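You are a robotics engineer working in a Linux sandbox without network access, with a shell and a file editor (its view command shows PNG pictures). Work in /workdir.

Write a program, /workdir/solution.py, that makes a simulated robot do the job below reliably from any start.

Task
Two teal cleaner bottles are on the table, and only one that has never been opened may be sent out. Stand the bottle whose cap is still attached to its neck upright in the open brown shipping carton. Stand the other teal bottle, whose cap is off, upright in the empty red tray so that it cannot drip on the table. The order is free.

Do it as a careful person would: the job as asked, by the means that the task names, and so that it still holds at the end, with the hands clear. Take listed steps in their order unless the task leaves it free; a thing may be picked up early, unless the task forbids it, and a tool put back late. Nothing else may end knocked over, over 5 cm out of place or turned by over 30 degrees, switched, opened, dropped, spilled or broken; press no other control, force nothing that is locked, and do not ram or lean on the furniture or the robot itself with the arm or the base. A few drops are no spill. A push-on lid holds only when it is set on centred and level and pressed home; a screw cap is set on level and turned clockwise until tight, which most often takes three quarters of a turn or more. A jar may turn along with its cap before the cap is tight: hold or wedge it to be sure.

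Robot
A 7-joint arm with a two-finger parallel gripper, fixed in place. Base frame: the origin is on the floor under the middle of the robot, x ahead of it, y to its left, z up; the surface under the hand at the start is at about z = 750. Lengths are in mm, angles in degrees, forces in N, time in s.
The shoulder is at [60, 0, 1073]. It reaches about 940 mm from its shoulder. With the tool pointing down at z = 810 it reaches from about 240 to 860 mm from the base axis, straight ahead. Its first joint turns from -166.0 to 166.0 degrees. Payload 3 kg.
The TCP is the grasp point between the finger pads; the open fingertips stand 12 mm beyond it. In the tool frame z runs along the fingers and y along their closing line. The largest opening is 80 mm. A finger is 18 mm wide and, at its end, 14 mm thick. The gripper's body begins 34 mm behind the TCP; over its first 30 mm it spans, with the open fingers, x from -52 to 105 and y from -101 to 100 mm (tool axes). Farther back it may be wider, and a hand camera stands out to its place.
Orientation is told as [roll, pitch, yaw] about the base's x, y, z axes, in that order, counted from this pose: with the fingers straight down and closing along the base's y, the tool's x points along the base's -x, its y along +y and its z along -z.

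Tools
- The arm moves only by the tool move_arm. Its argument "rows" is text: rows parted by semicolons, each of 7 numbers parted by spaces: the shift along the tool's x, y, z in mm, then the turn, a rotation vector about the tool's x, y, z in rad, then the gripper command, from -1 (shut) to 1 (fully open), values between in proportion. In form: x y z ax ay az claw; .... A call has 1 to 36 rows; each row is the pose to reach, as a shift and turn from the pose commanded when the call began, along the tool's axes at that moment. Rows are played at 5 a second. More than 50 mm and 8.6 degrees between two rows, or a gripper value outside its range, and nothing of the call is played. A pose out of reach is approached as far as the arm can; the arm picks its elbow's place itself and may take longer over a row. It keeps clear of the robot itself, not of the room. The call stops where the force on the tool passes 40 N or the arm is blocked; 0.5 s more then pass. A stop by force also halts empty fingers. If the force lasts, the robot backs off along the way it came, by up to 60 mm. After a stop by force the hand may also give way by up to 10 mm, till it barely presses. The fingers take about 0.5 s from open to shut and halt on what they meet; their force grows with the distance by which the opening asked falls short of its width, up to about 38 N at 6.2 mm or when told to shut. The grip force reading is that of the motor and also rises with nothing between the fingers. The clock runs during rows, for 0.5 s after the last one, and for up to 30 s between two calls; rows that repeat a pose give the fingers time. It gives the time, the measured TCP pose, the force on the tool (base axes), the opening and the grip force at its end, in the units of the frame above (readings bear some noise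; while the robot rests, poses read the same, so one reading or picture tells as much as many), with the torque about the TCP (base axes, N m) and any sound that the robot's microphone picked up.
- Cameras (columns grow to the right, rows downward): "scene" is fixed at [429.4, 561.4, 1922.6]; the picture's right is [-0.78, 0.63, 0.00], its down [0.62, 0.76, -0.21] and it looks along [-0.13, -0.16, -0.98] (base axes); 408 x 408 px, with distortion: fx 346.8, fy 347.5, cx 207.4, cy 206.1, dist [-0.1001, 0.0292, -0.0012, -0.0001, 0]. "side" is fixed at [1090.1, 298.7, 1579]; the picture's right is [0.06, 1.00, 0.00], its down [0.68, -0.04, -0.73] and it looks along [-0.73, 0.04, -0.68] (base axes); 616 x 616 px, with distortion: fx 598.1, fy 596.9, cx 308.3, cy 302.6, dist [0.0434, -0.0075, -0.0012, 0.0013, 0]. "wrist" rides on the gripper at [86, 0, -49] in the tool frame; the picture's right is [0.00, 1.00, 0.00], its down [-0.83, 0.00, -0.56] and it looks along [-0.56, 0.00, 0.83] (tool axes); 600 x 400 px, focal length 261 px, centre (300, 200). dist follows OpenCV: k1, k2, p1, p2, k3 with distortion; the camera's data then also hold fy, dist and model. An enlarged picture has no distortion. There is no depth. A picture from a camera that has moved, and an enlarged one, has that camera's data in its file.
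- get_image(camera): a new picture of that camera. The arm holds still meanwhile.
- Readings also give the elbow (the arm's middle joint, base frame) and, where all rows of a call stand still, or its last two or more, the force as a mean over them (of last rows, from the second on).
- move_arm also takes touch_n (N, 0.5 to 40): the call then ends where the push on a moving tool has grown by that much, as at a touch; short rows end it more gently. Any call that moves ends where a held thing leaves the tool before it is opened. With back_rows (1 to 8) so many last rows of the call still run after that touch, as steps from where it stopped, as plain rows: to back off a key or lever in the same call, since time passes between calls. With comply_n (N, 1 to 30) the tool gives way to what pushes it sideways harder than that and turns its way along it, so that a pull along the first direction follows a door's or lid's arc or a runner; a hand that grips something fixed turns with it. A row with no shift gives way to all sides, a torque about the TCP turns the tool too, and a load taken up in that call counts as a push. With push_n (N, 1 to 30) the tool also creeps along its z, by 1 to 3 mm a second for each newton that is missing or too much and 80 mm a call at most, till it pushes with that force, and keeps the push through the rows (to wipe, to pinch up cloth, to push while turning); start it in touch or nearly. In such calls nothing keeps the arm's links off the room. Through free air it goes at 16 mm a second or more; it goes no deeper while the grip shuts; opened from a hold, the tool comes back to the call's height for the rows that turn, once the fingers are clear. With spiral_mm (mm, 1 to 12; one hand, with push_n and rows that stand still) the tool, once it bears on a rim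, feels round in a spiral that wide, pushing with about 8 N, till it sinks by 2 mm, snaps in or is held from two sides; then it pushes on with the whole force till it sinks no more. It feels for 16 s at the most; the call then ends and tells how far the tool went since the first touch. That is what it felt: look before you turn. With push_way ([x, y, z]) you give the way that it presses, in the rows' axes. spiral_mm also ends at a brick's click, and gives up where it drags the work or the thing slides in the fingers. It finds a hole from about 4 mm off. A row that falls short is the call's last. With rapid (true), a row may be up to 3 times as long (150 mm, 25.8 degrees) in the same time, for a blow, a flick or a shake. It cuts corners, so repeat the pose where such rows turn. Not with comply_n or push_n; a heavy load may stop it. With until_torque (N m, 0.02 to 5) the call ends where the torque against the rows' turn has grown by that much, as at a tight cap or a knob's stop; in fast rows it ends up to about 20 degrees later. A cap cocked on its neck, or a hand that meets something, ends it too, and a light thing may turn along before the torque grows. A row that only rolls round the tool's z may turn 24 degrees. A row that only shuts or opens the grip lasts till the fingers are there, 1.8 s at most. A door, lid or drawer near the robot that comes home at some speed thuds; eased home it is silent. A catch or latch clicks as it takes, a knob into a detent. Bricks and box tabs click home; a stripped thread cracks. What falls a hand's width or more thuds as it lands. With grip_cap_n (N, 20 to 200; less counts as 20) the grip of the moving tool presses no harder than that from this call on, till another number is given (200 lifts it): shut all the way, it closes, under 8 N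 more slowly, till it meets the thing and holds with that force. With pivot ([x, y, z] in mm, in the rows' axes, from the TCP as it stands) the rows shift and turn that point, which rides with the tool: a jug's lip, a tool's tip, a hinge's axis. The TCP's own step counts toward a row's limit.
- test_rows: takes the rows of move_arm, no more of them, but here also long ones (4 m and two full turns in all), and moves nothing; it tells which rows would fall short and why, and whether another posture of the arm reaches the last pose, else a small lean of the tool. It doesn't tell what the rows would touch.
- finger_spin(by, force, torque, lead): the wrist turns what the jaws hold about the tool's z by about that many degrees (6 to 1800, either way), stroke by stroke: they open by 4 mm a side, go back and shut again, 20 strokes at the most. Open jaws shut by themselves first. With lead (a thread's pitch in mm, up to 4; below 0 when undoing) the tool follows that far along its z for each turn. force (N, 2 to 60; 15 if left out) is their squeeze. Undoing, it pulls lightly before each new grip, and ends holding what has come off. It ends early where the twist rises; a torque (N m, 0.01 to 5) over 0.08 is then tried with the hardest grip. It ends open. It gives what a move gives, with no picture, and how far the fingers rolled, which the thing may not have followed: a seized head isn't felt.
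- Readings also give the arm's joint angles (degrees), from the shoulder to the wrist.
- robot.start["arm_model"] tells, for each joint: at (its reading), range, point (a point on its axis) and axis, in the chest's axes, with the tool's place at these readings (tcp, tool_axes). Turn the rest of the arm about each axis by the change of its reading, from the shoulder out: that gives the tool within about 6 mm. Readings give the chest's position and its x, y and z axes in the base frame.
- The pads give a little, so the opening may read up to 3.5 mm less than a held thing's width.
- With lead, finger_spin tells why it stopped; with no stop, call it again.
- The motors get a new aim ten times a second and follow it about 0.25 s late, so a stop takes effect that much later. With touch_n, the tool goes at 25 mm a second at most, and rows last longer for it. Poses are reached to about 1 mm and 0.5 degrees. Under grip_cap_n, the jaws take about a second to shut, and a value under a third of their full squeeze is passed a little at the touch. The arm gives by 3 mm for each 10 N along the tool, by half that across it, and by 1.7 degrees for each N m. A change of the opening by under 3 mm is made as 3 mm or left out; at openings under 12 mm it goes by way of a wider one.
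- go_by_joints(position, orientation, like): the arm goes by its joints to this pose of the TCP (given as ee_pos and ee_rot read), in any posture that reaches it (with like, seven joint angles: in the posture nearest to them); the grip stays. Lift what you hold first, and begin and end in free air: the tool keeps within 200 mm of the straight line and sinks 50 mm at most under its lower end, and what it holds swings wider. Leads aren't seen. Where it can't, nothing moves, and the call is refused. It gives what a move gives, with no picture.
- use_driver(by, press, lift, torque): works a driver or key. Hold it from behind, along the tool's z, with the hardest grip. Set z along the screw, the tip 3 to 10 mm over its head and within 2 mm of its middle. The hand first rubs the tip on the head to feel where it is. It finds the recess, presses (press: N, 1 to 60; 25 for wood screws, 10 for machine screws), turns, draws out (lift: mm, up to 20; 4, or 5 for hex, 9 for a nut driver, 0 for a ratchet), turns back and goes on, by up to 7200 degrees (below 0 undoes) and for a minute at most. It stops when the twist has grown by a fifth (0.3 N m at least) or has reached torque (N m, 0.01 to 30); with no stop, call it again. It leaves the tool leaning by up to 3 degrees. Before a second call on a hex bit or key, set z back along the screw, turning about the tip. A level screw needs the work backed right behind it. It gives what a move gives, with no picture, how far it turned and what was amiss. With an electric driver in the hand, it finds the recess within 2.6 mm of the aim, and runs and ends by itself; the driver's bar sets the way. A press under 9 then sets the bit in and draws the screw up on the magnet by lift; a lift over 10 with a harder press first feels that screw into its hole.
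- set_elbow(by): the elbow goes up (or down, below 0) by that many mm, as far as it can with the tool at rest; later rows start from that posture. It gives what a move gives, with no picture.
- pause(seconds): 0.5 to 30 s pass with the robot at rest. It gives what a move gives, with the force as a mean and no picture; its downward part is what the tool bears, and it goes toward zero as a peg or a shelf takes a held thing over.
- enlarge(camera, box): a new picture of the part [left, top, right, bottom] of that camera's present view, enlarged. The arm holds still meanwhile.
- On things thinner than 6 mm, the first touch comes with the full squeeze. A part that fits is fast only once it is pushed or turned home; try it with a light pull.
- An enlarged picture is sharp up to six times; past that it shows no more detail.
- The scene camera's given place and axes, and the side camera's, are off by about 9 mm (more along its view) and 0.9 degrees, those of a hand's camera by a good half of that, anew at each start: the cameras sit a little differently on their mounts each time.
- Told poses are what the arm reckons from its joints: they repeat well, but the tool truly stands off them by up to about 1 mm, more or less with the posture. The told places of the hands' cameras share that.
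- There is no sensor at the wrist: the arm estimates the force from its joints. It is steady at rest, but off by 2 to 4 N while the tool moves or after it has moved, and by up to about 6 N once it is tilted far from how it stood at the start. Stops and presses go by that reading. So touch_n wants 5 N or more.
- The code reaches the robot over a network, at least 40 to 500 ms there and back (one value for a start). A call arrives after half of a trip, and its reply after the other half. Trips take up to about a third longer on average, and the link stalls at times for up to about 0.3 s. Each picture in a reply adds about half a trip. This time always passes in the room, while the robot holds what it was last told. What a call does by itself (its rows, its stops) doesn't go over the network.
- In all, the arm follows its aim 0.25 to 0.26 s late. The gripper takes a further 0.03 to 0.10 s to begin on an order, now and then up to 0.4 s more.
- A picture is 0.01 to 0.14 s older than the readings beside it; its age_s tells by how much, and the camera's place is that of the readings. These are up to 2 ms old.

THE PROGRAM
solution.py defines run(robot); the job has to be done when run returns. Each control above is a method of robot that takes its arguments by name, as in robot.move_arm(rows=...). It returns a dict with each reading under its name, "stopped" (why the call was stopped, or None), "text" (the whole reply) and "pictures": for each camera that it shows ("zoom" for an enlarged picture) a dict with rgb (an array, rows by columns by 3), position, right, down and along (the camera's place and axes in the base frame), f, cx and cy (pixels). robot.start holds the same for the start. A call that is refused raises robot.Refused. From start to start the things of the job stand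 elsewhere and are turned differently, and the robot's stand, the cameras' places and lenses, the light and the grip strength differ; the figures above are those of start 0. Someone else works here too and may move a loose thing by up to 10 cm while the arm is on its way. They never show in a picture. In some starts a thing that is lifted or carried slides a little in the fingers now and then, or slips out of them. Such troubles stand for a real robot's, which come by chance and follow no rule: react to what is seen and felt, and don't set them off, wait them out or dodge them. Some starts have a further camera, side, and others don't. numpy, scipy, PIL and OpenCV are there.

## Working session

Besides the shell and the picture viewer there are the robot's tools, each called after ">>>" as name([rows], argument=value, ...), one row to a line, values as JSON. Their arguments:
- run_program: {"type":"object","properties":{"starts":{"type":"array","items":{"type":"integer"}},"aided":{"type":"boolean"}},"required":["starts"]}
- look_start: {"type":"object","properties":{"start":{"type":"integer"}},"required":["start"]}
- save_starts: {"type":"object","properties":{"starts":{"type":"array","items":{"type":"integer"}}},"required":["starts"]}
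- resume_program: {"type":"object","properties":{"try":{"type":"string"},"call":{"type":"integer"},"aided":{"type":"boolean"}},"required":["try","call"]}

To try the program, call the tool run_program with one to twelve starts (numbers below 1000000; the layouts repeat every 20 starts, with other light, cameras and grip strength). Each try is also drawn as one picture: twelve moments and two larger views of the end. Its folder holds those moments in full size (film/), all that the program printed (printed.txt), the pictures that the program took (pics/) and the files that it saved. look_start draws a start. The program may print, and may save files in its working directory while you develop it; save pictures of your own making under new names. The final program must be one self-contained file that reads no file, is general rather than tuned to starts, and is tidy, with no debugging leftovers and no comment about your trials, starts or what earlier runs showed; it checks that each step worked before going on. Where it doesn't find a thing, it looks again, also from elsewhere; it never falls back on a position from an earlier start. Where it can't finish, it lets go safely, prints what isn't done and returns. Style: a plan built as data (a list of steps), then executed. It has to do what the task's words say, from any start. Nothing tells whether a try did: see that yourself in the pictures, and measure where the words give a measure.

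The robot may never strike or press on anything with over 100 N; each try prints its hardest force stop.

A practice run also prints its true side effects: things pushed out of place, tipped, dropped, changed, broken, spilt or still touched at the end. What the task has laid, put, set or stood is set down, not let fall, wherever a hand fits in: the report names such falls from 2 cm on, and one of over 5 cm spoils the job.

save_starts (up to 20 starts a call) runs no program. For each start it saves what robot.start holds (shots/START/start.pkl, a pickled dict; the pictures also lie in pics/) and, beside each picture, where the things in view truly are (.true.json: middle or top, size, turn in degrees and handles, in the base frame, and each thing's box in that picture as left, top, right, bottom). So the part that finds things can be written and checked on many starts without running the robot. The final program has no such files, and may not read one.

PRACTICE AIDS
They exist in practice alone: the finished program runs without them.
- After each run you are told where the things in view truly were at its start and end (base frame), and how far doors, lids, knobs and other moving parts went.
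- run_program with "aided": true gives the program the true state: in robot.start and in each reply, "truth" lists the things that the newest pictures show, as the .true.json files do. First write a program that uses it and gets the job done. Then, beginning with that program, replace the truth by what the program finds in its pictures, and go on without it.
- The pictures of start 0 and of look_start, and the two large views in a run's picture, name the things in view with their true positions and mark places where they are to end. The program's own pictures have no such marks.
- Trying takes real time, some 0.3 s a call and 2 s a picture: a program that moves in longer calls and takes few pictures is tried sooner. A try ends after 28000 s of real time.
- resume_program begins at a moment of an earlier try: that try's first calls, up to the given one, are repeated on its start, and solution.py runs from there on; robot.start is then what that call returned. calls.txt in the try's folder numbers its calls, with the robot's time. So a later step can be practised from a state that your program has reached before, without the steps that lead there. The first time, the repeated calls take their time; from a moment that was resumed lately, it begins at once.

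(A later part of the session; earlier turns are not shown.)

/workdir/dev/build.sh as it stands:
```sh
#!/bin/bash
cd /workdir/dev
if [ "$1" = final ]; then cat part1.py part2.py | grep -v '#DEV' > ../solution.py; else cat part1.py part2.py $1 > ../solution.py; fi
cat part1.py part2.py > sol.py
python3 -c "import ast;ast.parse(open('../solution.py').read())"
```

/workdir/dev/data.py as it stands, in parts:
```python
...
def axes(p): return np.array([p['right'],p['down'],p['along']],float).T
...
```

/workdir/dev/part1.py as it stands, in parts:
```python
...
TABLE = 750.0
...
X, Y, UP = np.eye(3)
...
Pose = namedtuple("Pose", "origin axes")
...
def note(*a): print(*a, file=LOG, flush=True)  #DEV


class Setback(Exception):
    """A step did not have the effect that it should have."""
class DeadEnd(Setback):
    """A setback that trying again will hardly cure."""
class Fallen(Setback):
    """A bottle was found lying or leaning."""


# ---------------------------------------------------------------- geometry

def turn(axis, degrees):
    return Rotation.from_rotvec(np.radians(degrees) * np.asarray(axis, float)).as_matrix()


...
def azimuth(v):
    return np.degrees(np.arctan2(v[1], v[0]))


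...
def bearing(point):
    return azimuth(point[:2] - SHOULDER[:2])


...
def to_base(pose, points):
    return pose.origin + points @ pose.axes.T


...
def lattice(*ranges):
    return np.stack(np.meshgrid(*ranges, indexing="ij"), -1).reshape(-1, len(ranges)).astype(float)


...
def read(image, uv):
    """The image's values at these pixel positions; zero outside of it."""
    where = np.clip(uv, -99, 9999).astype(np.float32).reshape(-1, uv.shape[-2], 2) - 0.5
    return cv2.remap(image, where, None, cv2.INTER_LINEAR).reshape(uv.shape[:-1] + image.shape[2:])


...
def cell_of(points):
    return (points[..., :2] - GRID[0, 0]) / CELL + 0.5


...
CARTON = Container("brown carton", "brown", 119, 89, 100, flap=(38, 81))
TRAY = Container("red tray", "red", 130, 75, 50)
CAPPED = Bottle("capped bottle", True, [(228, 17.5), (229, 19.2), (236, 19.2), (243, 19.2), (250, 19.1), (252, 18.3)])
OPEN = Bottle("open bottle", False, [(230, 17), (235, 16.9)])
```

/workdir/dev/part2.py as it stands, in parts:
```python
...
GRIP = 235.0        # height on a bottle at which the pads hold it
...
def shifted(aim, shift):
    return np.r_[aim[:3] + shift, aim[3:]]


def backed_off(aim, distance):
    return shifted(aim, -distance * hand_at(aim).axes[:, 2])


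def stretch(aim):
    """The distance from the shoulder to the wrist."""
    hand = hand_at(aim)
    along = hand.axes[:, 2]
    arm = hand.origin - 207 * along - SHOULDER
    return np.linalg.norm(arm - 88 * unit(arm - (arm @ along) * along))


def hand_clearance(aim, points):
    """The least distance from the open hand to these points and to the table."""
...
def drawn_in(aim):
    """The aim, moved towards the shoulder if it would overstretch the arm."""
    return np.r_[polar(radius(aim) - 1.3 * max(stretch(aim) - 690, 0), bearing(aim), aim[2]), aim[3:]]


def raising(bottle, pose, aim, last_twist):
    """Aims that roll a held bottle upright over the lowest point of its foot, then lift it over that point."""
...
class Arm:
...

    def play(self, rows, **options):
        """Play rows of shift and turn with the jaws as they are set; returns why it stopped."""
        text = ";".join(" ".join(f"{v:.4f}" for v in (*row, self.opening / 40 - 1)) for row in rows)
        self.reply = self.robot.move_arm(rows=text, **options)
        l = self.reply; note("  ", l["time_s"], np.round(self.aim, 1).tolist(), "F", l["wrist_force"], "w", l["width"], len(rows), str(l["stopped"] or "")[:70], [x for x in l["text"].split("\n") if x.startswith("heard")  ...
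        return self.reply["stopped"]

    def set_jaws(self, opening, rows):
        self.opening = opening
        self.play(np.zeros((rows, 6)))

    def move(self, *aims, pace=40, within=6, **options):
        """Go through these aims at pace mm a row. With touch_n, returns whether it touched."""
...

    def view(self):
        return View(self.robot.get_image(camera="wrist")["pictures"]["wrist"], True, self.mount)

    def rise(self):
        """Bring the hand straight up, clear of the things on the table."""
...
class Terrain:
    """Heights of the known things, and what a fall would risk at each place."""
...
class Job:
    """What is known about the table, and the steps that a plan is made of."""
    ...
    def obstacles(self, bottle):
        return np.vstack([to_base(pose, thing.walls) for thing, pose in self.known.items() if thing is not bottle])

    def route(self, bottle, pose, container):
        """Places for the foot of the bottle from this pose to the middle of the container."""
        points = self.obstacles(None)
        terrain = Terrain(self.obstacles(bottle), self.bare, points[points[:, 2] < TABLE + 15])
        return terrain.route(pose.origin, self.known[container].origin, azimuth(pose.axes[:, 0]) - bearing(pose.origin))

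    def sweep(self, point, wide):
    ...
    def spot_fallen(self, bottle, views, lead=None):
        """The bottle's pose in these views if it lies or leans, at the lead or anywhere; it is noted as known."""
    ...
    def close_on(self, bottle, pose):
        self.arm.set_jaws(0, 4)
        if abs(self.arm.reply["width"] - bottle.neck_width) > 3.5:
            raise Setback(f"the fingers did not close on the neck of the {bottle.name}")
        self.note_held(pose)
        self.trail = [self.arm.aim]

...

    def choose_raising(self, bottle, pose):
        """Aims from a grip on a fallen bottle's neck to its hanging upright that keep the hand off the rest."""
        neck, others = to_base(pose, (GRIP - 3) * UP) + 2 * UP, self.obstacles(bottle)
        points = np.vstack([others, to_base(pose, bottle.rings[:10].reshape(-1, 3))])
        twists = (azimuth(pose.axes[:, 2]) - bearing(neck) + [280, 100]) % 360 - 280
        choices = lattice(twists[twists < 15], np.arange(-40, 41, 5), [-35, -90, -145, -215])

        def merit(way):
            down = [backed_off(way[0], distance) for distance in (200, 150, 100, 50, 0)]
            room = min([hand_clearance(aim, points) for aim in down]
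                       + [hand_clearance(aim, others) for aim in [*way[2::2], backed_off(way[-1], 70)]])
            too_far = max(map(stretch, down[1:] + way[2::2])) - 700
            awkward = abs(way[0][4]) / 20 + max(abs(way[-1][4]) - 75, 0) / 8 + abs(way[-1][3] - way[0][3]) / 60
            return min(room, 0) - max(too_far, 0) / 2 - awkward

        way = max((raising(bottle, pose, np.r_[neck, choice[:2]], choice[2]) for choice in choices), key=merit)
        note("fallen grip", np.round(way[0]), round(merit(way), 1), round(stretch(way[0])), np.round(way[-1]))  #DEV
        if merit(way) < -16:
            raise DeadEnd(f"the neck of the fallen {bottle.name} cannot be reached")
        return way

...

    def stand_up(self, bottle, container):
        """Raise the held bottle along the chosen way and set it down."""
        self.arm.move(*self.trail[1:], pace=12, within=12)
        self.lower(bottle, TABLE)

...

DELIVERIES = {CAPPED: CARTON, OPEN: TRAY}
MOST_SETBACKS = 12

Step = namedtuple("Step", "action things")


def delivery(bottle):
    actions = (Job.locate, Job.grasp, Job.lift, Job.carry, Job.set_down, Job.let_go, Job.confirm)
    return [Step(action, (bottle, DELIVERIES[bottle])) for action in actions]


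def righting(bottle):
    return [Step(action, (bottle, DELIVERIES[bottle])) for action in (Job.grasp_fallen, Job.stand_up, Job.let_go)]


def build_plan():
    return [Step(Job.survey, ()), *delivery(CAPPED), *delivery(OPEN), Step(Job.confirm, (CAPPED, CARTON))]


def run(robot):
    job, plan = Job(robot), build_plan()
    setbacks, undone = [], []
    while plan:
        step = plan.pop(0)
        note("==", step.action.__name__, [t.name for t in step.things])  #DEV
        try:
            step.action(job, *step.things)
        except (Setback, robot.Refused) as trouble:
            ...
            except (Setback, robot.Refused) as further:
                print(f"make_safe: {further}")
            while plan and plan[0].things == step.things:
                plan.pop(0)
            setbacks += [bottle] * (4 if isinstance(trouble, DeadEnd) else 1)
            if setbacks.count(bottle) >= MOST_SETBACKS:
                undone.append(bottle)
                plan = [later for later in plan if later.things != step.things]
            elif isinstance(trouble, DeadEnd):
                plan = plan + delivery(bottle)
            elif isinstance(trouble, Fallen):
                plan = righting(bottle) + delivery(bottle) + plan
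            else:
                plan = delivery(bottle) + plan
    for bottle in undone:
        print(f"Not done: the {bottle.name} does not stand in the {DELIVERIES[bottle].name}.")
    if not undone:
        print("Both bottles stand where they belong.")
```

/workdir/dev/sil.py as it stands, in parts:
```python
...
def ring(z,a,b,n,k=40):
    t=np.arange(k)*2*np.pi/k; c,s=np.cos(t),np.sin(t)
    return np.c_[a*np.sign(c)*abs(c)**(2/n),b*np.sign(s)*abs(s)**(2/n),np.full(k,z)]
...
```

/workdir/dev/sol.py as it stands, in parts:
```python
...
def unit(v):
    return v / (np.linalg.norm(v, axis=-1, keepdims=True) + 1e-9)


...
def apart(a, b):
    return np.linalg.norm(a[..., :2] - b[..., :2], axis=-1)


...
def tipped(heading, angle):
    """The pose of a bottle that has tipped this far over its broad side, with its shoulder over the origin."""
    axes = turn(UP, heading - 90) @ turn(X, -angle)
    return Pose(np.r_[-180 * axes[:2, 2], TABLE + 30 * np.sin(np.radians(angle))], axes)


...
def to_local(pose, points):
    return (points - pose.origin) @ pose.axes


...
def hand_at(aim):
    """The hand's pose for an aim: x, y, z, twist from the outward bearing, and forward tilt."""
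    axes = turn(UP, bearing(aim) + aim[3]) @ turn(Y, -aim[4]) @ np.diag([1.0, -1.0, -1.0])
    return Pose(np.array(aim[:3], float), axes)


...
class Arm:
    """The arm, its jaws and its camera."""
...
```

>>> resume_program(try="runs/037_start12", call=56, aided=true)

```text
start 12: the program ran to its end; ended at 126 s after 23 calls; force stops 0; side effects: floor cleaner tipped; floor cleaner tipped; open carton was pushed out of place; open carton back flap was changed; picture: runs/066_start12/film.png
truly, at the start (base frame, mm): cleaner bottle middle [414.0, 402.0, 874.0], turned 94.0 degrees; shipping carton top [583.0, 255.0, 752.0], turned 131.0 degrees; cleaner bottle middle [326.0, 531.0, 874.0], turned 76.0 degrees; outgoing post tray top [54.0, 825.0, 752.0], turned 176.0 degrees; lid middle [414.0, 402.0, 989.0], turned 94.0 degrees
truly, at the end (base frame, mm): cleaner bottle middle [492.0, 390.0, 781.0], turned 94.0 degrees; shipping carton top [682.0, 205.0, 752.0], turned 102.0 degrees; cleaner bottle middle [431.0, 504.0, 781.0], turned 80.0 degrees; outgoing post tray top [54.0, 825.0, 752.0], turned 176.0 degrees; lid middle [607.0, 398.0, 781.0], turned 94.0 degrees; shipping carton back flap middle [568.0, 181.0, 885.0], turned to 130.0 degrees (shut 0.0, open 130.0); paper roll middle [509.0, 658.0, 778.0], turned -135.0 degrees; report middle [665.0, 552.0, 760.0], turned -133.0 degrees; report middle [665.0, 552.0, 753.0], turned -135.0 degrees; shipping carton middle [682.0, 205.0, 800.0], turned 102.0 degrees; lid middle [354.0, 707.0, 762.0], turned -135.0 degrees; staple strip middle [453.0, 721.0, 755.0], turned -45.0 degrees; ink pad middle [799.0, 361.0, 756.0], turned -45.0 degrees; shipping carton front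 flap middle [796.0, 228.0, 885.0], turned to 130.0 degrees (shut 0.0, open 130.0); rubber stamp middle [820.0, 467.0, 786.0], turned -45.0 degrees
truly, parts that move: shipping carton back flap turns from 0 (shut) to 130 (open) degrees: 117.9 at the start, 117.9 to 130 on the way, 130 at the end; shipping carton front flap turns from 0 (shut) to 130 (open) degrees: 130 at the start, 130 to 130 on the way, 130 at the end
```

```bash
cd /workdir/runs; tail -14 066_start12/log.txt | cut -c1-200
```

```text
fallen [568. 387. 780.] 88 0 1.02
  upright 0.29
[504. 387. 824.   0.   0.] -15.768343507832043
   110.9 [504.4, 386.8, 1099.5, -0.0, 0.0] F [-0.8, 0.2, -0.8] w 80.1 9  
   112.5 [504.5, 386.6, 1099.6, -0.0, 0.1] F [-0.8, 0.2, -0.7] w 0.0 3  
   115.6 [504.4, 386.9, 849.2, -0.0, 0.0] F [-0.4, 0.4, -0.5] w 0.0 12  
   118.6 [504.2, 386.7, 823.1, -0.0, 0.1] F [-1.5, -0.4, 0.5] w 0.0 15 stopped in row 12: the force on the tool changed by as much as was ask 
T touched {'centre': [565.0, 386.0, 781.0], 'yaw': 90.0, 'tilt': 90}
   121.7 [465.4, 387.4, 822.5, -0.1, 0.4] F [0.5, 0.5, 4.2] w 0.0 11  
T dragged 6 {'centre': [530.0, 388.0, 780.0], 'yaw': 92.0, 'tilt': 90}
   124.7 [425.8, 387.2, 822.2, 0.1, 0.4] F [3.4, 0.1, 12.1] w 0.0 11  
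T dragged 12 {'centre': [493.0, 391.0, 780.0], 'yaw': 94.0, 'tilt': 90}
   126.2 [424.2, 386.2, 876.8, 0.0, -0.0] F [-1.0, 0.7, -0.9] w 0.0 3  
T up {'centre': [492.0, 390.0, 781.0], 'yaw': 94.0, 'tilt': 90}
```

```bash
cd /workdir/runs; for d in 04[6-9]* 05[0-6]* 06[2-5]*; do grep -E "^fallen grip|^!!|== stand_up" $d/log.txt | awk -v d=$d '/^fallen grip/{last=$0} /stand_up/{print d, "OK ", last} /did not close|cannot be/{print d, "BAD", last}' ; done | cut -c1-130
```

```text
046_start5 BAD fallen grip [ 566. -217. 1009. -157.    0.] -0.2 485 [ 579. -172. 1021. -145.    0.]
046_start5 OK  fallen grip [698. 171. 785. -54. -15.] -1.1 611 [ 519.  325. 1000.  -35.   75.]
047_start6 OK  fallen grip [ 347.  398.  786. -114.  -10.] -1.5 399 [246. 612. 999. -90.  80.]
047_start6 OK  fallen grip [456. 549. 793. -70. -15.] -1.1 614 [223. 596. 999. -90.  74.]
047_start6 OK  fallen grip [457. 543. 786. -69. -15.] -1.1 611 [228. 606. 999. -90.  74.]
047_start6 OK  fallen grip [428. 550. 794. -69. -15.] -1.1 598 [194. 584. 999. -90.  72.]
047_start6 OK  fallen grip [436. 549. 790. -68. -15.] -1.1 605 [203. 587. 999. -90.  73.]
047_start6 OK  fallen grip [391. 544. 789. -71. -15.] -1.1 573 [162. 601. 999. -90.  73.]
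047_start6 OK  fallen grip [350. 536. 792. -78. -15.] -1.0 540 [118. 585. 999. -90.  73.]
048_start9 BAD fallen grip [487. 642. 785. -22.   0.] -2.1 688 [ 284.  519. 1002.  -35.   90.]
048_start9 OK  fallen grip [487. 642. 785. -21.   0.] -2.1 688 [302. 494. 999. -35.  90.]
048_start9 OK  fallen grip [ 458.  590.  785. -204.   10.] -1.4 661 [ 263.  454. 1002. -215.  -80.]
049_start6 BAD fallen grip [ 348.  403.  833. -113.  -25.] -16.5 384 [197. 605. 982. -93.  52.]
049_start6 BAD fallen grip [ 347.  405.  834. -114.  -25.] -16.4 385 [197. 607. 982. -93.  52.]
050_start6 BAD fallen grip [ 351.  403.  785. -113.  -20.] -21.6 398 [194. 617. 992. -93.  71.]
050_start6 BAD fallen grip [ 351.  402.  784. -114.  -20.] -21.1 397 [199. 614. 992. -93.  72.]
052_start1 OK  fallen grip [ 651.  447.  784. -235.    0.] -4.6 658 [ 429.  523. 1002. -216.  -92.]
053_start5 OK  fallen grip [ 537.   14.  987. -110.    0.] -0.4 408 [ 509.  -74. 1014.  -86.  -30.]
053_start5 BAD fallen grip [609. -59. 788. -58. -10.] -17.4 490 [ 499.  148. 1008.  -38.   82.]
053_start5 OK  fallen grip [695. 174. 783. -55. -15.] -1.0 608 [506. 312. 995. -38.  75.]
053_start5 BAD fallen grip [610. -60. 789. -58.   0.] -4.5 472 [501. 146. 994. -38.  88.]
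053_start5 BAD fallen grip [610. -60. 786. -58.   0.] -2.4 472 [507. 149. 996. -37.  90.]
053_start5 BAD fallen grip [ 610.  -60.  785. -238.    0.] -3.0 472 [ 506.  149.  997. -217.  -90.]
054_start9 BAD fallen grip [484. 640. 784. -22.   0.] -2.4 684 [ 291.  506. 1004.  -37.   92.]
054_start9 OK  fallen grip [485. 631. 786. -24.   0.] -2.0 678 [280. 518. 994. -36.  89.]
055_start11 BAD fallen grip [ 591.  359.  791. -241.  -20.] -20.4 531 [ 376.  449.  994. -218. -108.]
055_start11 BAD fallen grip [ 590.  359.  792. -241.  -20.] -20.6 531 [ 388.  474.  998. -216. -109.]
055_start11 BAD fallen grip [ 591.  359.  791. -241.  -20.] -20.6 532 [ 377.  452.  996. -218. -109.]
056_start5 OK  fallen grip [695. 174. 783. -55. -15.] -1.1 608 [510. 318. 996. -38.  75.]
062_start9 OK  fallen grip [376. 678. 784.  -3.  -5.] -2.1 682 [254. 477. 997. -36.  85.]
063_start35 BAD fallen grip [616. 624. 784. -11.  15.] -17.5 707 [427. 486. 994. -36. 105.]
063_start35 OK  fallen grip [615. 625. 782. -10.  15.] -10.9 707 [423. 490. 998. -36. 106.]
063_start35 OK  fallen grip [608. 600. 780. -13.  10.] -4.2 698 [410. 473. 999. -36. 102.]
064_start21 BAD fallen grip [260. 394. 810. -17.  10.] -1.7 329 [421. 554. 993. -87. -73.]
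064_start21 OK  fallen grip [259. 398. 785. -19.  15.] -1.9 328 [426. 560. 997. -87. -75.]
064_start21 OK  fallen grip [261. 402. 784. -19.  15.] -1.9 333 [424. 568. 994. -87. -74.]
065_start12 BAD fallen grip [674. 387. 788. -32.   5.] -12.9 629 [441. 393. 994. -36.  94.]
065_start12 BAD fallen grip [674. 387. 786. -32.   5.] -11.7 629 [440. 394. 995. -36.  94.]
065_start12 BAD fallen grip [674. 387. 787. -32.   5.] -11.8 628 [440. 394. 997. -36.  95.]
065_start12 BAD fallen grip [674. 387. 788. -32.   5.] -12.6 629 [441. 394. 998. -36.  95.]
065_start12 BAD fallen grip [674. 387. 788. -32.   5.] -12.5 629 [441. 394. 998. -36.  95.]
065_start12 BAD fallen grip [674. 387. 788. -32.   5.] -12.4 629 [441. 394. 996. -36.  94.]
065_start12 OK  fallen grip [ 539.  487.  782. -234.   10.] -4.2 622 [ 309.  529.  997. -216.  -81.]
065_start12 BAD fallen grip [ 526.  494.  797. -230.   10.] -9.3 619 [ 295.  506.  994. -217.  -76.]
065_start12 OK  fallen grip [493. 548. 786. -53. -15.] -1.0 649 [260. 565. 994. -36.  74.]
065_start12 OK  fallen grip [478. 556. 794. -51. -15.] -1.0 647 [247. 528. 994. -39.  73.]
```

```bash
cd /workdir/dev; python3 - <<'E'
s=open('part1.py').read()
s=s.replace('''    """A bottle was found lying or leaning."""
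''','''    """A bottle was found lying or leaning."""


class Blocked(Setback):
    """The hand has no room at the neck of a fallen bottle."""
''')
open('part1.py','w').write(s)
s=open('part2.py').read()
s=s.replace('''    def route(self, bottle, pose, container):
        """Places for the foot of the bottle from this pose to the middle of the container."""
        points = self.obstacles(None)
        terrain = Terrain(self.obstacles(bottle), self.bare, points[points[:, 2] < TABLE + 15])
        return terrain.route(pose.origin, self.known[container].origin, azimuth(pose.axes[:, 0]) - bearing(pose.origin))
''','''    def terrain(self, bottle):
        points = self.obstacles(None)
        return Terrain(self.obstacles(bottle), self.bare, points[points[:, 2] < TABLE + 15])

    def route(self, bottle, pose, container):
        """Places for the foot of the bottle from this pose to the middle of the container."""
        yaw = azimuth(pose.axes[:, 0]) - bearing(pose.origin)
        return self.terrain(bottle).route(pose.origin, self.known[container].origin, yaw)
''')
old=s[s.index('    def choose_raising('):s.index('    def stand_up(')]
new='''    def best_raising(self, bottle, pose):
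        """Aims from a grip on a fallen bottle's neck to its hanging upright, and their merit (0 at best)."""
        neck, others = to_base(pose, (GRIP - 3) * UP) + 2 * UP, self.obstacles(bottle)
        points = np.vstack([others, to_base(pose, bottle.rings[:10].reshape(-1, 3))])
        twists = (azimuth(pose.axes[:, 2]) - bearing(neck) + [280, 100]) % 360 - 280
        choices = lattice(twists[twists < 15], np.arange(-40, 41, 5), [-35, -90, -145, -215])

        def merit(way):
            down = [backed_off(way[0], distance) for distance in (200, 150, 100, 50, 0)]
            room = min([hand_clearance(aim, points) for aim in down]
                       + [hand_clearance(aim, others) for aim in [*way[2::2], backed_off(way[-1], 70)]])
            too_far = max(map(stretch, down[1:] + way[2::2])) - 700
            awkward = abs(way[0][4]) / 20 + max(abs(way[-1][4]) - 75, 0) / 8 + abs(way[-1][3] - way[0][3]) / 60
            return min(room, 0) - max(too_far, 0) / 2 - awkward

        way = max((raising(bottle, pose, np.r_[neck, choice[:2]], choice[2]) for choice in choices), key=merit)
        note("fallen grip", np.round(way[0]), round(merit(way), 1), round(stretch(way[0])), np.round(way[-1]))  #DEV
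        return way, merit(way)

    def choose_raising(self, bottle, pose):
        way, merit = self.best_raising(bottle, pose)
        if merit < -8:
            raise Blocked(f"the neck of the fallen {bottle.name} cannot be reached")
        return way

    def choose_pull(self, bottle, pose):
        """A shift over bare table that brings a lying bottle's neck into the open."""
        terrain, body = self.terrain(bottle), to_base(pose, bottle.walls)

        def risk(shift):
            passed = body + np.linspace(0.4, 1, 4)[:, None, None] * shift
            hits = read(terrain.heights, cell_of(passed)) > np.maximum(passed[..., 2] - TABLE, 10)
            return read(terrain.risk, cell_of(passed)).mean() + 200 * hits.mean() + np.linalg.norm(shift) / 60

        backwards = azimuth(-pose.axes[:, 2])
        shifts = [length * turn(UP, backwards + aside)[:, 0] for length, aside in lattice([60, 100, 140], range(-90, 91, 30))]
        for shift in sorted(shifts, key=risk)[:12]:
            note("pull?", np.round(shift), round(risk(shift), 1))  #DEV
            if all(self.best_raising(bottle, Pose(pose.origin + share * shift, pose.axes))[1] > -5 for share in (1, 0.7)):
                return shift
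        raise DeadEnd(f"there is no room to draw the fallen {bottle.name} clear")

    def pull_clear(self, bottle, container):
        """Press the shut fingers lightly on a lying bottle and draw it to where its neck can be taken."""
        arm, pose = self.arm, self.known[bottle]
        shift = self.choose_pull(bottle, pose)
        points = np.vstack([self.obstacles(bottle), to_base(pose, bottle.walls)])

        def merit(aim):
            way = (shifted(aim, 100 * UP), aim, shifted(aim, shift))
            too_far = max(map(stretch, way)) - 700
            return min(4, *(hand_clearance(step, points) for step in way)) - max(too_far, 0) - aim[4] / 20

        tops = [np.r_[ring.mean(0)[:2], ring[:, 2].max() + 12] for ring in to_base(pose, bottle.rings[[3, 2, 4]])]
        aim = max((np.r_[top, *choice] for top in tops for choice in lattice(range(-15, -200, -20), [0, 20])), key=merit)
        note("press", np.round(aim), round(merit(aim), 1))  #DEV
        if merit(aim) < -6:
            raise DeadEnd(f"the fallen {bottle.name} cannot be reached")
        arm.rise()
        arm.move(drawn_in(np.r_[aim[:2], 1100, aim[3:]]), within=40)
        arm.set_jaws(0, 3)
        arm.move(shifted(aim, 100 * UP), shifted(aim, 25 * UP), pace=25)
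        if not arm.move(shifted(aim, -15 * UP), pace=3, touch_n=6):
            raise Setback(f"the fallen {bottle.name} is no longer where it was")
        arm.move(shifted(arm.aim, shift), pace=4, within=50, push_n=7, push_way=list(-arm.pose.axes[2]))
        self.known[bottle] = Pose(pose.origin + shift, pose.axes)
        arm.move(shifted(arm.aim, 100 * UP), within=20)
        arm.set_jaws(80, 2)

    def grasp_fallen(self, bottle, container):
        """Come down on the neck of a fallen bottle, looking on the way, and take it."""
        arm, pose, views = self.arm, self.known[bottle], list(self.swept)
        way = self.choose_raising(bottle, pose)
        arm.move(drawn_in(np.r_[way[0][:2], 1100, way[0][3], 0]), within=40)
        for distance in (180, 70):
            arm.move(drawn_in(backed_off(way[0], distance)), within=30)
            views.append(arm.view())
            pose = self.spot_fallen(bottle, views, pose)
            if not pose:
                raise Setback(f"the fallen {bottle.name} is no longer where it was")
            way = self.choose_raising(bottle, pose)
        # The jaws open only just over the neck, so that they part it from what stands beside it.
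        for opening, distance in ((15, bottle.neck_width / 2 + 11), (bottle.neck_width + 16, 0)):
            arm.set_jaws(opening, 3)
            arm.move(backed_off(way[0], distance), pace=3, touch_n=13)
        if np.linalg.norm(arm.pose.origin - way[0][:3]) > 12:
            raise Blocked(f"something is in the way at the neck of the fallen {bottle.name}")
        self.close_on(bottle, pose)
        self.trail = way

'''
s=s.replace(old,new)
old=s[s.index('DELIVERIES = {'):s.index('def run(robot)')]
new='''DELIVERIES = {CAPPED: CARTON, OPEN: TRAY}
DELIVERY = (Job.locate, Job.grasp, Job.lift, Job.carry, Job.set_down, Job.let_go, Job.confirm)
REMEDIES = {Fallen: (Job.grasp_fallen, Job.stand_up, Job.let_go), Blocked: (Job.pull_clear,)}
MOST_SETBACKS = 14

Step = namedtuple("Step", "action things")


def steps(bottle, actions):
    return [Step(action, (bottle, DELIVERIES[bottle])) for action in actions]


def build_plan():
    return [Step(Job.survey, ()), *steps(CAPPED, DELIVERY), *steps(OPEN, DELIVERY), *steps(CAPPED, [Job.confirm])]


'''
s=s.replace(old,new)
old=s[s.index('            elif isinstance(trouble, DeadEnd):'):s.index('    for bottle in undone:')]
new='''            elif isinstance(trouble, DeadEnd):
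                plan = plan + steps(bottle, DELIVERY)
            else:
                plan = steps(bottle, REMEDIES.get(type(trouble), ()) + DELIVERY) + plan
'''
s=s.replace(old,new)
open('part2.py','w').write(s)
E
python3 --version; ./build.sh
```

```text
Python 3.13.15
```

>>> resume_program(try="runs/029_start11", call=76)

```text
start 11: the program ran to its end; ended at 538 s after 172 calls; force stops 0; side effects: none; picture: runs/067_start11/film.png
truly, at the start (base frame, mm): cleaner bottle middle [274.0, 548.0, 874.0], turned -151.0 degrees; shipping carton top [640.0, 161.0, 752.0], turned -27.0 degrees; cleaner bottle middle [354.0, 479.0, 874.0], turned 64.0 degrees; outgoing post tray top [124.0, 670.0, 752.0], turned 46.0 degrees; lid middle [274.0, 548.0, 989.0], turned -151.0 degrees; shipping carton back flap middle [689.0, 255.0, 891.0], turned to 115.0 degrees (shut 0.0, open 130.0); shipping carton front flap middle [591.0, 66.0, 891.0], turned to 115.0 degrees (shut 0.0, open 130.0); shipping carton middle [640.0, 161.0, 800.0], turned -27.0 degrees; paper roll middle [474.0, 622.0, 778.0], turned -135.0 degrees; report middle [629.0, 516.0, 760.0], turned -133.0 degrees; report middle [629.0, 516.0, 753.0], turned -135.0 degrees
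truly, at the end (base frame, mm): cleaner bottle middle [638.0, 160.0, 877.0], turned 156.0 degrees; shipping carton top [640.0, 161.0, 752.0], turned -27.0 degrees; cleaner bottle middle [126.0, 668.0, 878.0], turned 144.0 degrees; lid middle [638.0, 160.0, 992.0], turned 156.0 degrees; shipping carton front flap middle [591.0, 66.0, 891.0], turned to 115.0 degrees (shut 0.0, open 130.0); shipping carton back flap middle [689.0, 255.0, 891.0], turned to 115.0 degrees (shut 0.0, open 130.0); shipping carton middle [640.0, 161.0, 800.0], turned -27.0 degrees
truly, parts that move: shipping carton back flap turns from 0 (shut) to 130 (open) degrees: 115 at the start, 115 to 115 on the way, 115 at the end; shipping carton front flap turns from 0 (shut) to 130 (open) degrees: 115 at the start, 115 to 115 on the way, 115 at the end; adding machine total key slides from 0 (shut) to 3 (open) mm: -0 at the start, -0 to -0 on the way, -0 at the end; adding machine zero key slides from 0 (shut) to 3 (open) mm: -0 at the start, -0 to -0 on the way, -0 at the end; hole punch lever turns from 0 (shut) to 34 (open) degrees: -0 at the start, -0 to -0 on the way, -0 at the end; adding machine one key slides from 0 (shut) to 3 (open) mm: -0 at the start, -0 to -0 on the way, -0 at the end; heavy stapler lever turns from 0 (shut) to 32 (open) degrees: -0 at the start, -0 to -0 on the way, -0 at the end; postal scale tare key slides from 0 (shut) to 3 (open) mm: -0 at the start, -0 to -0 on the way, -0 at the end
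locate: the open bottle has fallen over
grasp_fallen: the neck of the fallen open bottle cannot be reached
locate: the open bottle has fallen over
stand_up: row 1 steps farther than a row can; nothing moved
locate: the open bottle has fallen over
grasp_fallen: the fingers did not close on the neck of the open bottle
locate: the open bottle has fallen over
Both bottles stand where they belong.
```

```bash
cd /workdir/runs; grep -vE "^(capped|open) bottle|^brown|^red|upright" 067_start11/log.txt | cut -c1-150 | sed -n '/has fallen/,/== let_go/p' | head -70
```

```text
!! the open bottle has fallen over
== grasp_fallen ['open bottle', 'red tray']
fallen grip [ 592.  360.  795. -240.  -20.] -20.3 532 [ 375.  444.  994. -219. -107.]
!! the neck of the fallen open bottle cannot be reached
== pull_clear ['open bottle', 'red tray']
pull? [-54.  27.   0.] 5.1
fallen grip [ 539.  386.  795. -245.    5.] -1.6 539 [ 322.  470.  994. -219.  -82.]
fallen grip [ 555.  378.  795. -244.   -5.] -2.8 532 [ 338.  462.  994. -219.  -92.]
press [456. 427. 830. -35.   0.] 4.0
   218.7 [455.4, 427.2, 1099.2, -34.9, 0.0] F [-0.4, -0.2, 0.7] w 79.8 7  
   220.6 [455.5, 427.0, 1099.3, -34.9, 0.1] F [-0.4, -0.4, 0.9] w 0.0 3  
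   223.7 [456.2, 425.5, 855.7, -34.7, 0.1] F [-1.9, -1.3, 1.0] w 0.0 11  
   227.4 [457.0, 428.5, 823.8, -35.2, 0.0] F [-2.1, 0.8, 2.8] w 0.0 15 stopped in row 14: the force on the tool changed by as much as was ask 
   231.7 [403.2, 454.2, 822.9, -35.3, 0.1] F [0.9, -0.4, 7.6] w 0.0 17  
   233.4 [402.9, 454.1, 921.3, -35.4, 0.0] F [-0.5, -0.1, -0.1] w 0.0 4  
   235.1 [402.9, 454.1, 921.1, -35.4, 0.0] F [-0.6, -0.1, -0.1] w 79.8 2  
== locate ['open bottle', 'red tray']
   237.0 [403.4, 453.6, 1050.3, -35.4, -0.0] F [-1.3, 0.0, 0.2] w 79.8 5  
   238.5 [403.0, 454.1, 1129.8, -35.3, -0.2] F [-1.3, -0.2, 0.2] w 79.8 3  
   241.8 [120.2, 626.5, 1200.8, -14.9, 22.0] F [-0.7, -0.3, 1.1] w 79.8 11  
   245.7 [412.3, 404.7, 1200.1, -15.0, 22.3] F [-0.4, 0.2, 1.9] w 79.8 11  
   249.6 [95.8, 519.8, 1250.7, -15.1, 33.8] F [-1.0, 0.0, 0.0] w 79.8 10  
   252.6 [312.2, 454.7, 1249.4, -14.7, 34.0] F [-3.0, 0.6, 0.4] w 79.8 7  
   255.5 [480.3, 304.8, 1250.3, -15.0, 34.3] F [-1.7, 0.6, 1.1] w 79.8 7  
fallen [451. 434. 789.] 89 -24 1.16
!! the open bottle has fallen over
== grasp_fallen ['open bottle', 'red tray']
fallen grip [ 549.  390.  792. -243.    0.] -2.2 543 [ 331.  472. 1000. -218.  -89.]
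   266.0 [527.3, 363.3, 1147.4, -171.2, 11.1] F [-0.5, 0.3, 1.8] w 79.8 26  
   269.5 [549.0, 389.5, 1099.9, -242.7, -0.3] F [-0.3, 0.1, 2.0] w 79.8 13  
   271.4 [549.4, 390.3, 972.3, -242.7, 0.1] F [-1.5, -0.6, 0.5] w 79.8 5  
fallen [452. 435. 792.] 92 -23 1.04
fallen grip [ 551.  392.  791. -242.    0.] -2.5 546 [ 331.  472. 1008. -218.  -92.]
   275.1 [550.9, 391.9, 861.3, -241.8, -0.2] F [-0.1, 0.6, 1.9] w 79.8 4  
fallen [454. 435. 783.] 90 -23 1.08
fallen grip [ 553.  392.  785. -242.    0.] -2.9 548 [ 333.  471.  997. -218.  -90.]
   278.9 [550.9, 391.8, 861.5, -241.8, -0.2] F [-0.2, 0.6, 1.9] w 14.6 3  
   283.4 [552.7, 393.3, 813.1, -241.8, 0.1] F [-0.8, 0.2, 0.8] w 14.6 18  
   285.1 [552.6, 393.3, 813.2, -241.7, 0.1] F [-0.9, 0.2, 0.8] w 49.8 3  
   288.3 [553.3, 391.8, 785.0, -242.2, 0.1] F [-1.2, 0.2, 1.5] w 49.8 11  
   290.2 [553.4, 391.9, 785.3, -242.3, 0.1] F [-0.7, 0.5, 1.6] w 33.9 4  
== stand_up ['open bottle', 'red tray']
   295.9 [404.5, 487.8, 977.3, -232.7, -65.0] F [-2.6, 0.0, -1.7] w 33.6 36  ["out of reach, approached as far as the arm can: row 24 (row 24: the arm
!! row 1 steps farther than a row can; nothing moved
   300.1 [543.5, 398.9, 829.1, -242.1, -10.9] F [-0.5, 0.9, 0.8] w 33.6 14  
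   304.2 [544.6, 398.7, 786.3, -241.9, -11.0] F [-0.6, 0.3, 6.1] w 33.6 16  
   305.6 [544.9, 398.6, 785.3, -242.0, -10.9] F [-0.8, -0.2, 7.1] w 33.6 2  
   306.9 [545.0, 398.5, 785.0, -242.0, -10.9] F [-0.7, 0.0, 7.2] w 33.6 2  
   308.2 [545.4, 398.4, 783.6, -242.0, -10.9] F [-0.4, 0.1, 7.8] w 33.6 2  
   310.6 [545.5, 398.5, 783.4, -242.0, -11.0] F [-1.6, 1.1, 2.5] w 39.5 4  
   312.3 [545.5, 398.5, 783.3, -242.0, -11.0] F [-1.5, 1.1, 2.4] w 79.5 2  
let go [ 1.852e+02 -2.000e-01 -2.415e+02] 0.0
   315.2 [532.1, 404.9, 849.3, -242.3, -11.1] F [-1.0, 0.2, 1.7] w 79.5 6  
== locate ['open bottle', 'red tray']
   317.6 [532.3, 404.7, 1049.9, -242.2, -10.5] F [-0.6, 0.9, 0.8] w 79.5 7  
   319.3 [531.4, 405.3, 1129.7, -242.3, -10.1] F [-1.0, 0.5, 0.4] w 79.5 4  
   325.4 [300.3, 530.5, 1170.4, -113.8, 8.0] F [0.0, 0.2, 0.9] w 79.5 26  
   330.5 [120.0, 627.4, 1200.0, -15.2, 22.0] F [-1.2, -0.1, 0.3] w 79.5 21  
   333.7 [316.0, 450.5, 1199.7, -14.9, 21.7] F [-1.8, 0.9, 0.4] w 79.5 8  
   336.7 [100.0, 518.0, 1250.6, -14.9, 34.2] F [-1.0, 0.1, 0.3] w 79.5 7  
   339.7 [316.7, 451.7, 1249.4, -15.1, 33.9] F [-2.2, -0.8, 1.6] w 79.5 7  
   342.8 [483.6, 302.3, 1249.9, -14.8, 34.1] F [-2.2, 0.7, -0.1] w 79.5 7  
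fallen [438. 434. 790.] 91 -22 1.27
!! the open bottle has fallen over
== grasp_fallen ['open bottle', 'red tray']
fallen grip [ 539.  394.  789. -241.    5.] -2.0 546 [ 316.  466. 1006. -218.  -86.]
   352.7 [521.5, 364.6, 1147.5, -170.1, 11.0] F [-1.3, 0.2, 0.7] w 79.5 26  
   356.2 [538.3, 395.2, 1099.9, -241.0, -0.1] F [-0.7, 1.0, 1.8] w 79.5 13  
   358.1 [553.6, 388.6, 968.2, -240.9, 4.9] F [-0.9, 1.0, 0.7] w 79.5 5  
fallen [439. 435. 792.] 91 -22 1.08
```

```bash
cd /workdir/dev; grep "would meet" ../runs/067_start11/log.txt | cut -c80-400; cat > exp21.py <<'E'

def run(robot):
    arm = Arm(robot)
    arm.rise()
    def test(aims, full=False):
        path = np.array([arm.aim, *aims], float)
        steps = np.diff(path, axis=0)
        turns = np.hypot(np.diff([bearing(aim) + aim[3] for aim in path]), steps[:, 4])
        effort = np.r_[0, np.cumsum(np.maximum(np.linalg.norm(steps[:, :3], axis=1) / 200, turns / 20) + 1e-6)]
        marks = np.linspace(0, effort[-1], int(np.ceil(effort[-1])) + 1)[1:]
        poses = [hand_at([np.interp(mark, effort, column) for column in path.T]) for mark in marks]
        hand = arm.pose
        rows = [np.r_[to_local(hand, o), Rotation.from_matrix(hand.axes.T @ a).as_rotvec()] for o, a in poses]
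        r = robot.test_rows(rows=";".join(" ".join(f"{v:.4f}" for v in (*row, 1)) for row in rows))
        note(len(rows), {k: v for k, v in r.items() if k != "pictures"} if full else r["text"][:260])
    for k, (neck, tw, last) in enumerate([((553, 392), -242, -215), ((553, 392), -62, -35), ((553, 392), -242, -145), ((651, 447), -235, -215), ((458, 590), -204, -215)]):
        neck = np.r_[neck, 785.]
        heading = bearing(neck) + tw + (180 if tw < -180 else 0)
        pose = tipped(heading, 90); pose = Pose(pose.origin + neck - to_base(pose, 232 * UP), pose.axes)
        way = raising(OPEN, pose, np.r_[neck, tw, 0], last)
        note(np.round(way[0]), np.round(way[-1]))
        test([np.r_[neck[:2], 1100, tw, 0], *way], k < 2)
E
./build.sh exp21.py
```

```text
out of reach, approached as far as the arm can: row 24 (row 24: the arm would meet the robot's body; short by 7.0 mm and 2.0 degrees)"]
```

>>> resume_program(try="runs/029_start11", call=76)

```text
start 11: the program ran to its end; ended at 141 s after 7 calls; force stops 0; side effects: floor cleaner tipped; floor cleaner was dropped, not set down; picture: runs/068_start11/film.png
truly, at the start (base frame, mm): cleaner bottle middle [274.0, 548.0, 874.0], turned -151.0 degrees; shipping carton top [640.0, 161.0, 752.0], turned -27.0 degrees; cleaner bottle middle [354.0, 479.0, 874.0], turned 64.0 degrees; outgoing post tray top [124.0, 670.0, 752.0], turned 46.0 degrees; lid middle [274.0, 548.0, 989.0], turned -151.0 degrees; shipping carton back flap middle [689.0, 255.0, 891.0], turned to 115.0 degrees (shut 0.0, open 130.0); shipping carton front flap middle [591.0, 66.0, 891.0], turned to 115.0 degrees (shut 0.0, open 130.0); shipping carton middle [640.0, 161.0, 800.0], turned -27.0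 degrees; paper roll middle [474.0, 622.0, 778.0], turned -135.0 degrees; report middle [629.0, 516.0, 760.0], turned -133.0 degrees; report middle [629.0, 516.0, 753.0], turned -135.0 degrees
truly, at the end (base frame, mm): cleaner bottle middle [274.0, 548.0, 874.0], turned -151.0 degrees; shipping carton top [640.0, 161.0, 752.0], turned -27.0 degrees; cleaner bottle middle [499.0, 411.0, 781.0], turned 63.0 degrees; outgoing post tray top [124.0, 670.0, 752.0], turned 46.0 degrees; lid middle [274.0, 548.0, 989.0], turned -151.0 degrees; paper roll middle [474.0, 622.0, 778.0], turned -135.0 degrees; lid middle [318.0, 672.0, 762.0], turned -135.0 degrees; staple strip middle [417.0, 686.0, 755.0], turned -45.0 degrees
truly, parts that move: shipping carton back flap turns from 0 (shut) to 130 (open) degrees: 115 at the start, 115 to 115 on the way, 115 at the end; shipping carton front flap turns from 0 (shut) to 130 (open) degrees: 115 at the start, 115 to 115 on the way, 115 at the end
```

```bash
cd /workdir/runs; cut -c1-900 068_start11/log.txt
```

```text
   137.3 [356.5, 481.2, 1050.4, -15.3, 0.0] F [-0.9, -0.6, 0.4] w 80.1 2  
   138.8 [355.9, 481.5, 1130.0, -15.3, 0.2] F [-0.1, 0.0, 1.1] w 80.1 3  
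[ 553.  392.  785. -242.    0.] [ 340.  485.  999. -217.  -90.]
20 {'stopped': None, 'text': 'would fall short: row 10, 11, 12, 13, 14, 15, 16, 17, 18, 19, 20 (row 10: joint 7 at its end (1 is at the shoulder); short by 5.0 mm and 96.0 degrees; another posture of the arm reaches the last pose)', 'would fall short': 'row 10, 11, 12, 13, 14, 15, 16, 17, 18, 19, 20 (row 10: joint 7 at its end (1 is at the shoulder); short by 5.0 mm and 96.0 degrees; another posture of the arm reaches the last pose)'}
[553. 392. 785. -62.   0.] [340. 485. 999. -37.  90.]
11 {'stopped': None, 'text': 'every row is in reach', 'every row is in reach': ''}
[ 553.  392.  785. -242.    0.] [ 340.  485.  999. -143.  -90.]
22 would fall short: row 10, 11, 12, 13, 14, 15, 16, 17, 18, 19, 20, 21, 22 (row 10: joint 7 at its end (1 is at the shoulder); short by 4.0 mm and 91.0 degrees; another posture of the arm reaches the last pose)
[ 651.  447.  785. -235.    0.] [ 430.  518.  999. -216.  -90.]
19 would fall short: row 10, 11, 12, 13, 14, 15, 16, 17, 18, 19 (row 10: joint 7 at its end (1 is at the shoulder); short by 8.0 mm and 105.0 degrees; another posture of the arm reaches the last pose)
[ 458.  590.  785. -204.    0.] [ 261.  467.  999. -217.  -90.]
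16 would fall short: row 10, 11, 12, 13, 14, 15, 16 (row 10: joint 7 at its end (1 is at the shoulder); short by 19.0 mm and 97.0 degrees; another posture of the arm reaches the last pose)
```

```bash
cd /workdir/dev; python3 - <<'E'
s=open('exp21.py').read()
s=s.replace('''        r = robot.test_rows(''','''        for a, b in zip(rows, rows[1:]):
            if np.linalg.norm(a[3:] - b[3:]) > np.pi:
                b[3:] -= 2 * np.pi * unit(b[3:])
        r = robot.test_rows(''').replace("k < 2","False")
open('exp21.py','w').write(s)
E
./build.sh exp21.py
```

```text
(no output)
```

>>> resume_program(try="runs/029_start11", call=76)

```text
start 11: the program ran to its end; ended at 141 s after 7 calls; force stops 0; side effects: floor cleaner tipped; floor cleaner was dropped, not set down; picture: runs/069_start11/film.png
truly, at the start (base frame, mm): cleaner bottle middle [274.0, 548.0, 874.0], turned -151.0 degrees; shipping carton top [640.0, 161.0, 752.0], turned -27.0 degrees; cleaner bottle middle [354.0, 479.0, 874.0], turned 64.0 degrees; outgoing post tray top [124.0, 670.0, 752.0], turned 46.0 degrees; lid middle [274.0, 548.0, 989.0], turned -151.0 degrees; shipping carton back flap middle [689.0, 255.0, 891.0], turned to 115.0 degrees (shut 0.0, open 130.0); shipping carton front flap middle [591.0, 66.0, 891.0], turned to 115.0 degrees (shut 0.0, open 130.0); shipping carton middle [640.0, 161.0, 800.0], turned -27.0 degrees; paper roll middle [474.0, 622.0, 778.0], turned -135.0 degrees; report middle [629.0, 516.0, 760.0], turned -133.0 degrees; report middle [629.0, 516.0, 753.0], turned -135.0 degrees
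truly, at the end (base frame, mm): cleaner bottle middle [274.0, 548.0, 874.0], turned -151.0 degrees; shipping carton top [640.0, 161.0, 752.0], turned -27.0 degrees; cleaner bottle middle [499.0, 411.0, 781.0], turned 63.0 degrees; outgoing post tray top [124.0, 670.0, 752.0], turned 46.0 degrees; lid middle [274.0, 548.0, 989.0], turned -151.0 degrees; paper roll middle [474.0, 622.0, 778.0], turned -135.0 degrees; lid middle [318.0, 672.0, 762.0], turned -135.0 degrees; staple strip middle [417.0, 686.0, 755.0], turned -45.0 degrees
truly, parts that move: shipping carton back flap turns from 0 (shut) to 130 (open) degrees: 115 at the start, 115 to 115 on the way, 115 at the end; shipping carton front flap turns from 0 (shut) to 130 (open) degrees: 115 at the start, 115 to 115 on the way, 115 at the end
```

```bash
cd /workdir/runs; cut -c1-400 069_start11/log.txt
```

```text
   137.3 [356.5, 481.2, 1049.7, -15.3, 0.0] F [-1.0, -0.7, 0.9] w 80.1 2  
   139.0 [355.9, 480.8, 1130.5, -15.3, 0.2] F [0.0, -0.2, 0.0] w 80.1 4  
[ 553.  392.  785. -242.    0.] [ 340.  485.  999. -217.  -90.]
20 would fall short: row 19, 20 (row 19: the arm would meet the robot's body; short by 53.0 mm and 25.0 degrees; another posture of the arm reaches the last pose)
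[553. 392. 785. -62.   0.] [340. 485. 999. -37.  90.]
11 every row is in reach
[ 553.  392.  785. -242.    0.] [ 340.  485.  999. -143.  -90.]
22 would fall short: row 20, 21, 22 (row 20: joint 5, 7 at its end (1 is at the shoulder); short by 12.0 mm and 7.0 degrees; another posture of the arm reaches the last pose)
[ 651.  447.  785. -235.    0.] [ 430.  518.  999. -216.  -90.]
19 would fall short: row 18, 19 (row 18: the arm would meet the robot's body; short by 9.0 mm and 2.0 degrees; another posture of the arm reaches the last pose)
[ 458.  590.  785. -204.    0.] [ 261.  467.  999. -217.  -90.]
16 would fall short: row 15, 16 (row 15: the arm would meet the robot's body; short by 42.0 mm and 14.0 degrees; another posture of the arm reaches the last pose)
```

```bash
cd /workdir/dev; python3 - <<'E'
s=open('part2.py').read()
old=s[s.index('    def play(self, rows'):s.index('    def view(self):')]
new='''    def poses_through(self, aims, pace, turn_pace):
        """Poses from here through these aims, at most pace mm and turn_pace degrees apart."""
        path = np.array([self.aim, *aims], float)
        moves = np.diff(path, axis=0)
        turns = np.hypot(np.diff([bearing(aim) + aim[3] for aim in path]), moves[:, 4])
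        effort = np.maximum(np.linalg.norm(moves[:, :3], axis=1) / pace, turns / turn_pace)
        effort = np.r_[0, np.cumsum(effort + 1e-6)]
        marks = np.linspace(0, effort[-1], int(np.ceil(effort[-1])) + 1)[1:]
        return [hand_at([np.interp(mark, effort, column) for column in path.T]) for mark in marks]

    def rows_to(self, poses):
        """Rows of shift and turn from here to these poses; the turns run on past half a circle."""
        hand = self.pose
        rows = [np.r_[to_local(hand, origin), Rotation.from_matrix(hand.axes.T @ axes).as_rotvec()]
                for origin, axes in poses]
        for before, row in zip(rows, rows[1:]):
            if np.linalg.norm(row[3:] - before[3:]) > np.pi:
                row[3:] -= 2 * np.pi * unit(row[3:])
        return rows

    def as_text(self, rows):
        return ";".join(" ".join(f"{value:.4f}" for value in (*row, self.opening / 40 - 1)) for row in rows)

    def can_follow(self, aims):
        rows = self.rows_to(self.poses_through(aims, 200, 22))
        reply = self.robot.test_rows(rows=self.as_text(rows[:36]))
        note("  test", len(rows), reply["text"][:110])  #DEV
        return "would fall short" not in reply["text"]

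    def play(self, rows, **options):
        """Play rows of shift and turn with the jaws as they are set; returns why it stopped."""
        self.reply = self.robot.move_arm(rows=self.as_text(rows), **options)
        l = self.reply; note("  ", l["time_s"], np.round(self.aim, 1).tolist(), "F", l["wrist_force"], "w", l["width"], len(rows), str(l["stopped"] or "")[:70], [x for x in l["text"].split("\\n") if x.startswith("heard") or "short" in x] or "")  #DEV
        return self.reply["stopped"]

    def set_jaws(self, opening, rows):
        self.opening = opening
        self.play(np.zeros((rows, 6)))

    def move(self, *aims, pace=40, within=6, **options):
        """Go through these aims at pace mm a row. With touch_n, returns whether it touched."""
        poses, loaded = self.poses_through(aims, pace, 6), self.holding
        poses.append(poses[-1])
        for first in range(0, len(poses), 36):
            part = poses[first:first + 36]
            stopped = self.play(self.rows_to(part), **options)
            if loaded and not self.holding:
                raise Setback("the bottle slipped out of the fingers")
            if stopped and "touch_n" in options:
                return True
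            if stopped:
                raise Setback(f"the arm stopped: {stopped}")
            if np.linalg.norm(self.pose.origin - part[-1].origin) > (within if part[-1] is poses[-1] else 40):
                raise Setback("the arm fell short of its aim")
        return False

'''
s=s.replace(old,new)
old=s[s.index('    def best_raising('):s.index('    def choose_pull(')]
new='''    def find_raising(self, bottle, pose, least_merit, twist_range=(-280, 15)):
        """Aims from a grip on a fallen bottle's neck to its hanging upright, or None if the hand has no room."""
        neck, others = to_base(pose, (GRIP - 3) * UP) + 2 * UP, self.obstacles(bottle)
        points = np.vstack([others, to_base(pose, bottle.rings[:10].reshape(-1, 3))])
        first_twist = twist_range[0] + (azimuth(pose.axes[:, 2]) - bearing(neck) - twist_range[0]) % 180

        def merit(way):
            down = [backed_off(way[0], distance) for distance in (200, 150, 100, 50, 0)]
            room = min([hand_clearance(aim, points) for aim in down]
                       + [hand_clearance(aim, others) for aim in [*way[2::2], backed_off(way[-1], 70)]])
            too_far = max(map(stretch, down[1:] + way[2::2])) - 700
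            awkward = abs(way[0][4]) / 20 + max(abs(way[-1][4]) - 75, 0) / 8 + abs(way[-1][3] - way[0][3]) / 60
            return min(room, 0) - max(too_far, 0) / 2 - awkward

        ways = [max((raising(bottle, pose, np.r_[neck, twist, tilt], last) for tilt in range(-40, 41, 5)), key=merit)
                for twist, last in lattice(np.arange(first_twist, twist_range[1], 180), [-35, -90, -145, -215])]
        for way in sorted(ways, key=merit, reverse=True):
            note("fallen grip", np.round(way[0]), round(merit(way), 1), round(stretch(way[0])), np.round(way[-1]))  #DEV
            if merit(way) < least_merit:
                break
            if self.arm.can_follow([drawn_in(backed_off(way[0], 180)), *way]):
                return way
        return None

    def choose_raising(self, bottle, pose, **limits):
        way = self.find_raising(bottle, pose, -8, **limits)
        if not way:
            raise Blocked(f"the neck of the fallen {bottle.name} cannot be reached")
        return way

'''
s=s.replace(old,new)
s=s.replace("if all(self.best_raising(bottle, Pose(pose.origin + share * shift, pose.axes))[1] > -5 for share in (1, 0.7)):","if all(self.find_raising(bottle, Pose(pose.origin + share * shift, pose.axes), -5) for share in (1, 0.7)):")
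s=s.replace('''no longer where it was")
            way = self.choose_raising(bottle, pose)
''','''no longer where it was")
            way = self.choose_raising(bottle, pose, twist_range=way[0][3] + np.array([-20, 20]))
''')
open('part2.py','w').write(s)
E
./build.sh
```

```text
(no output)
```

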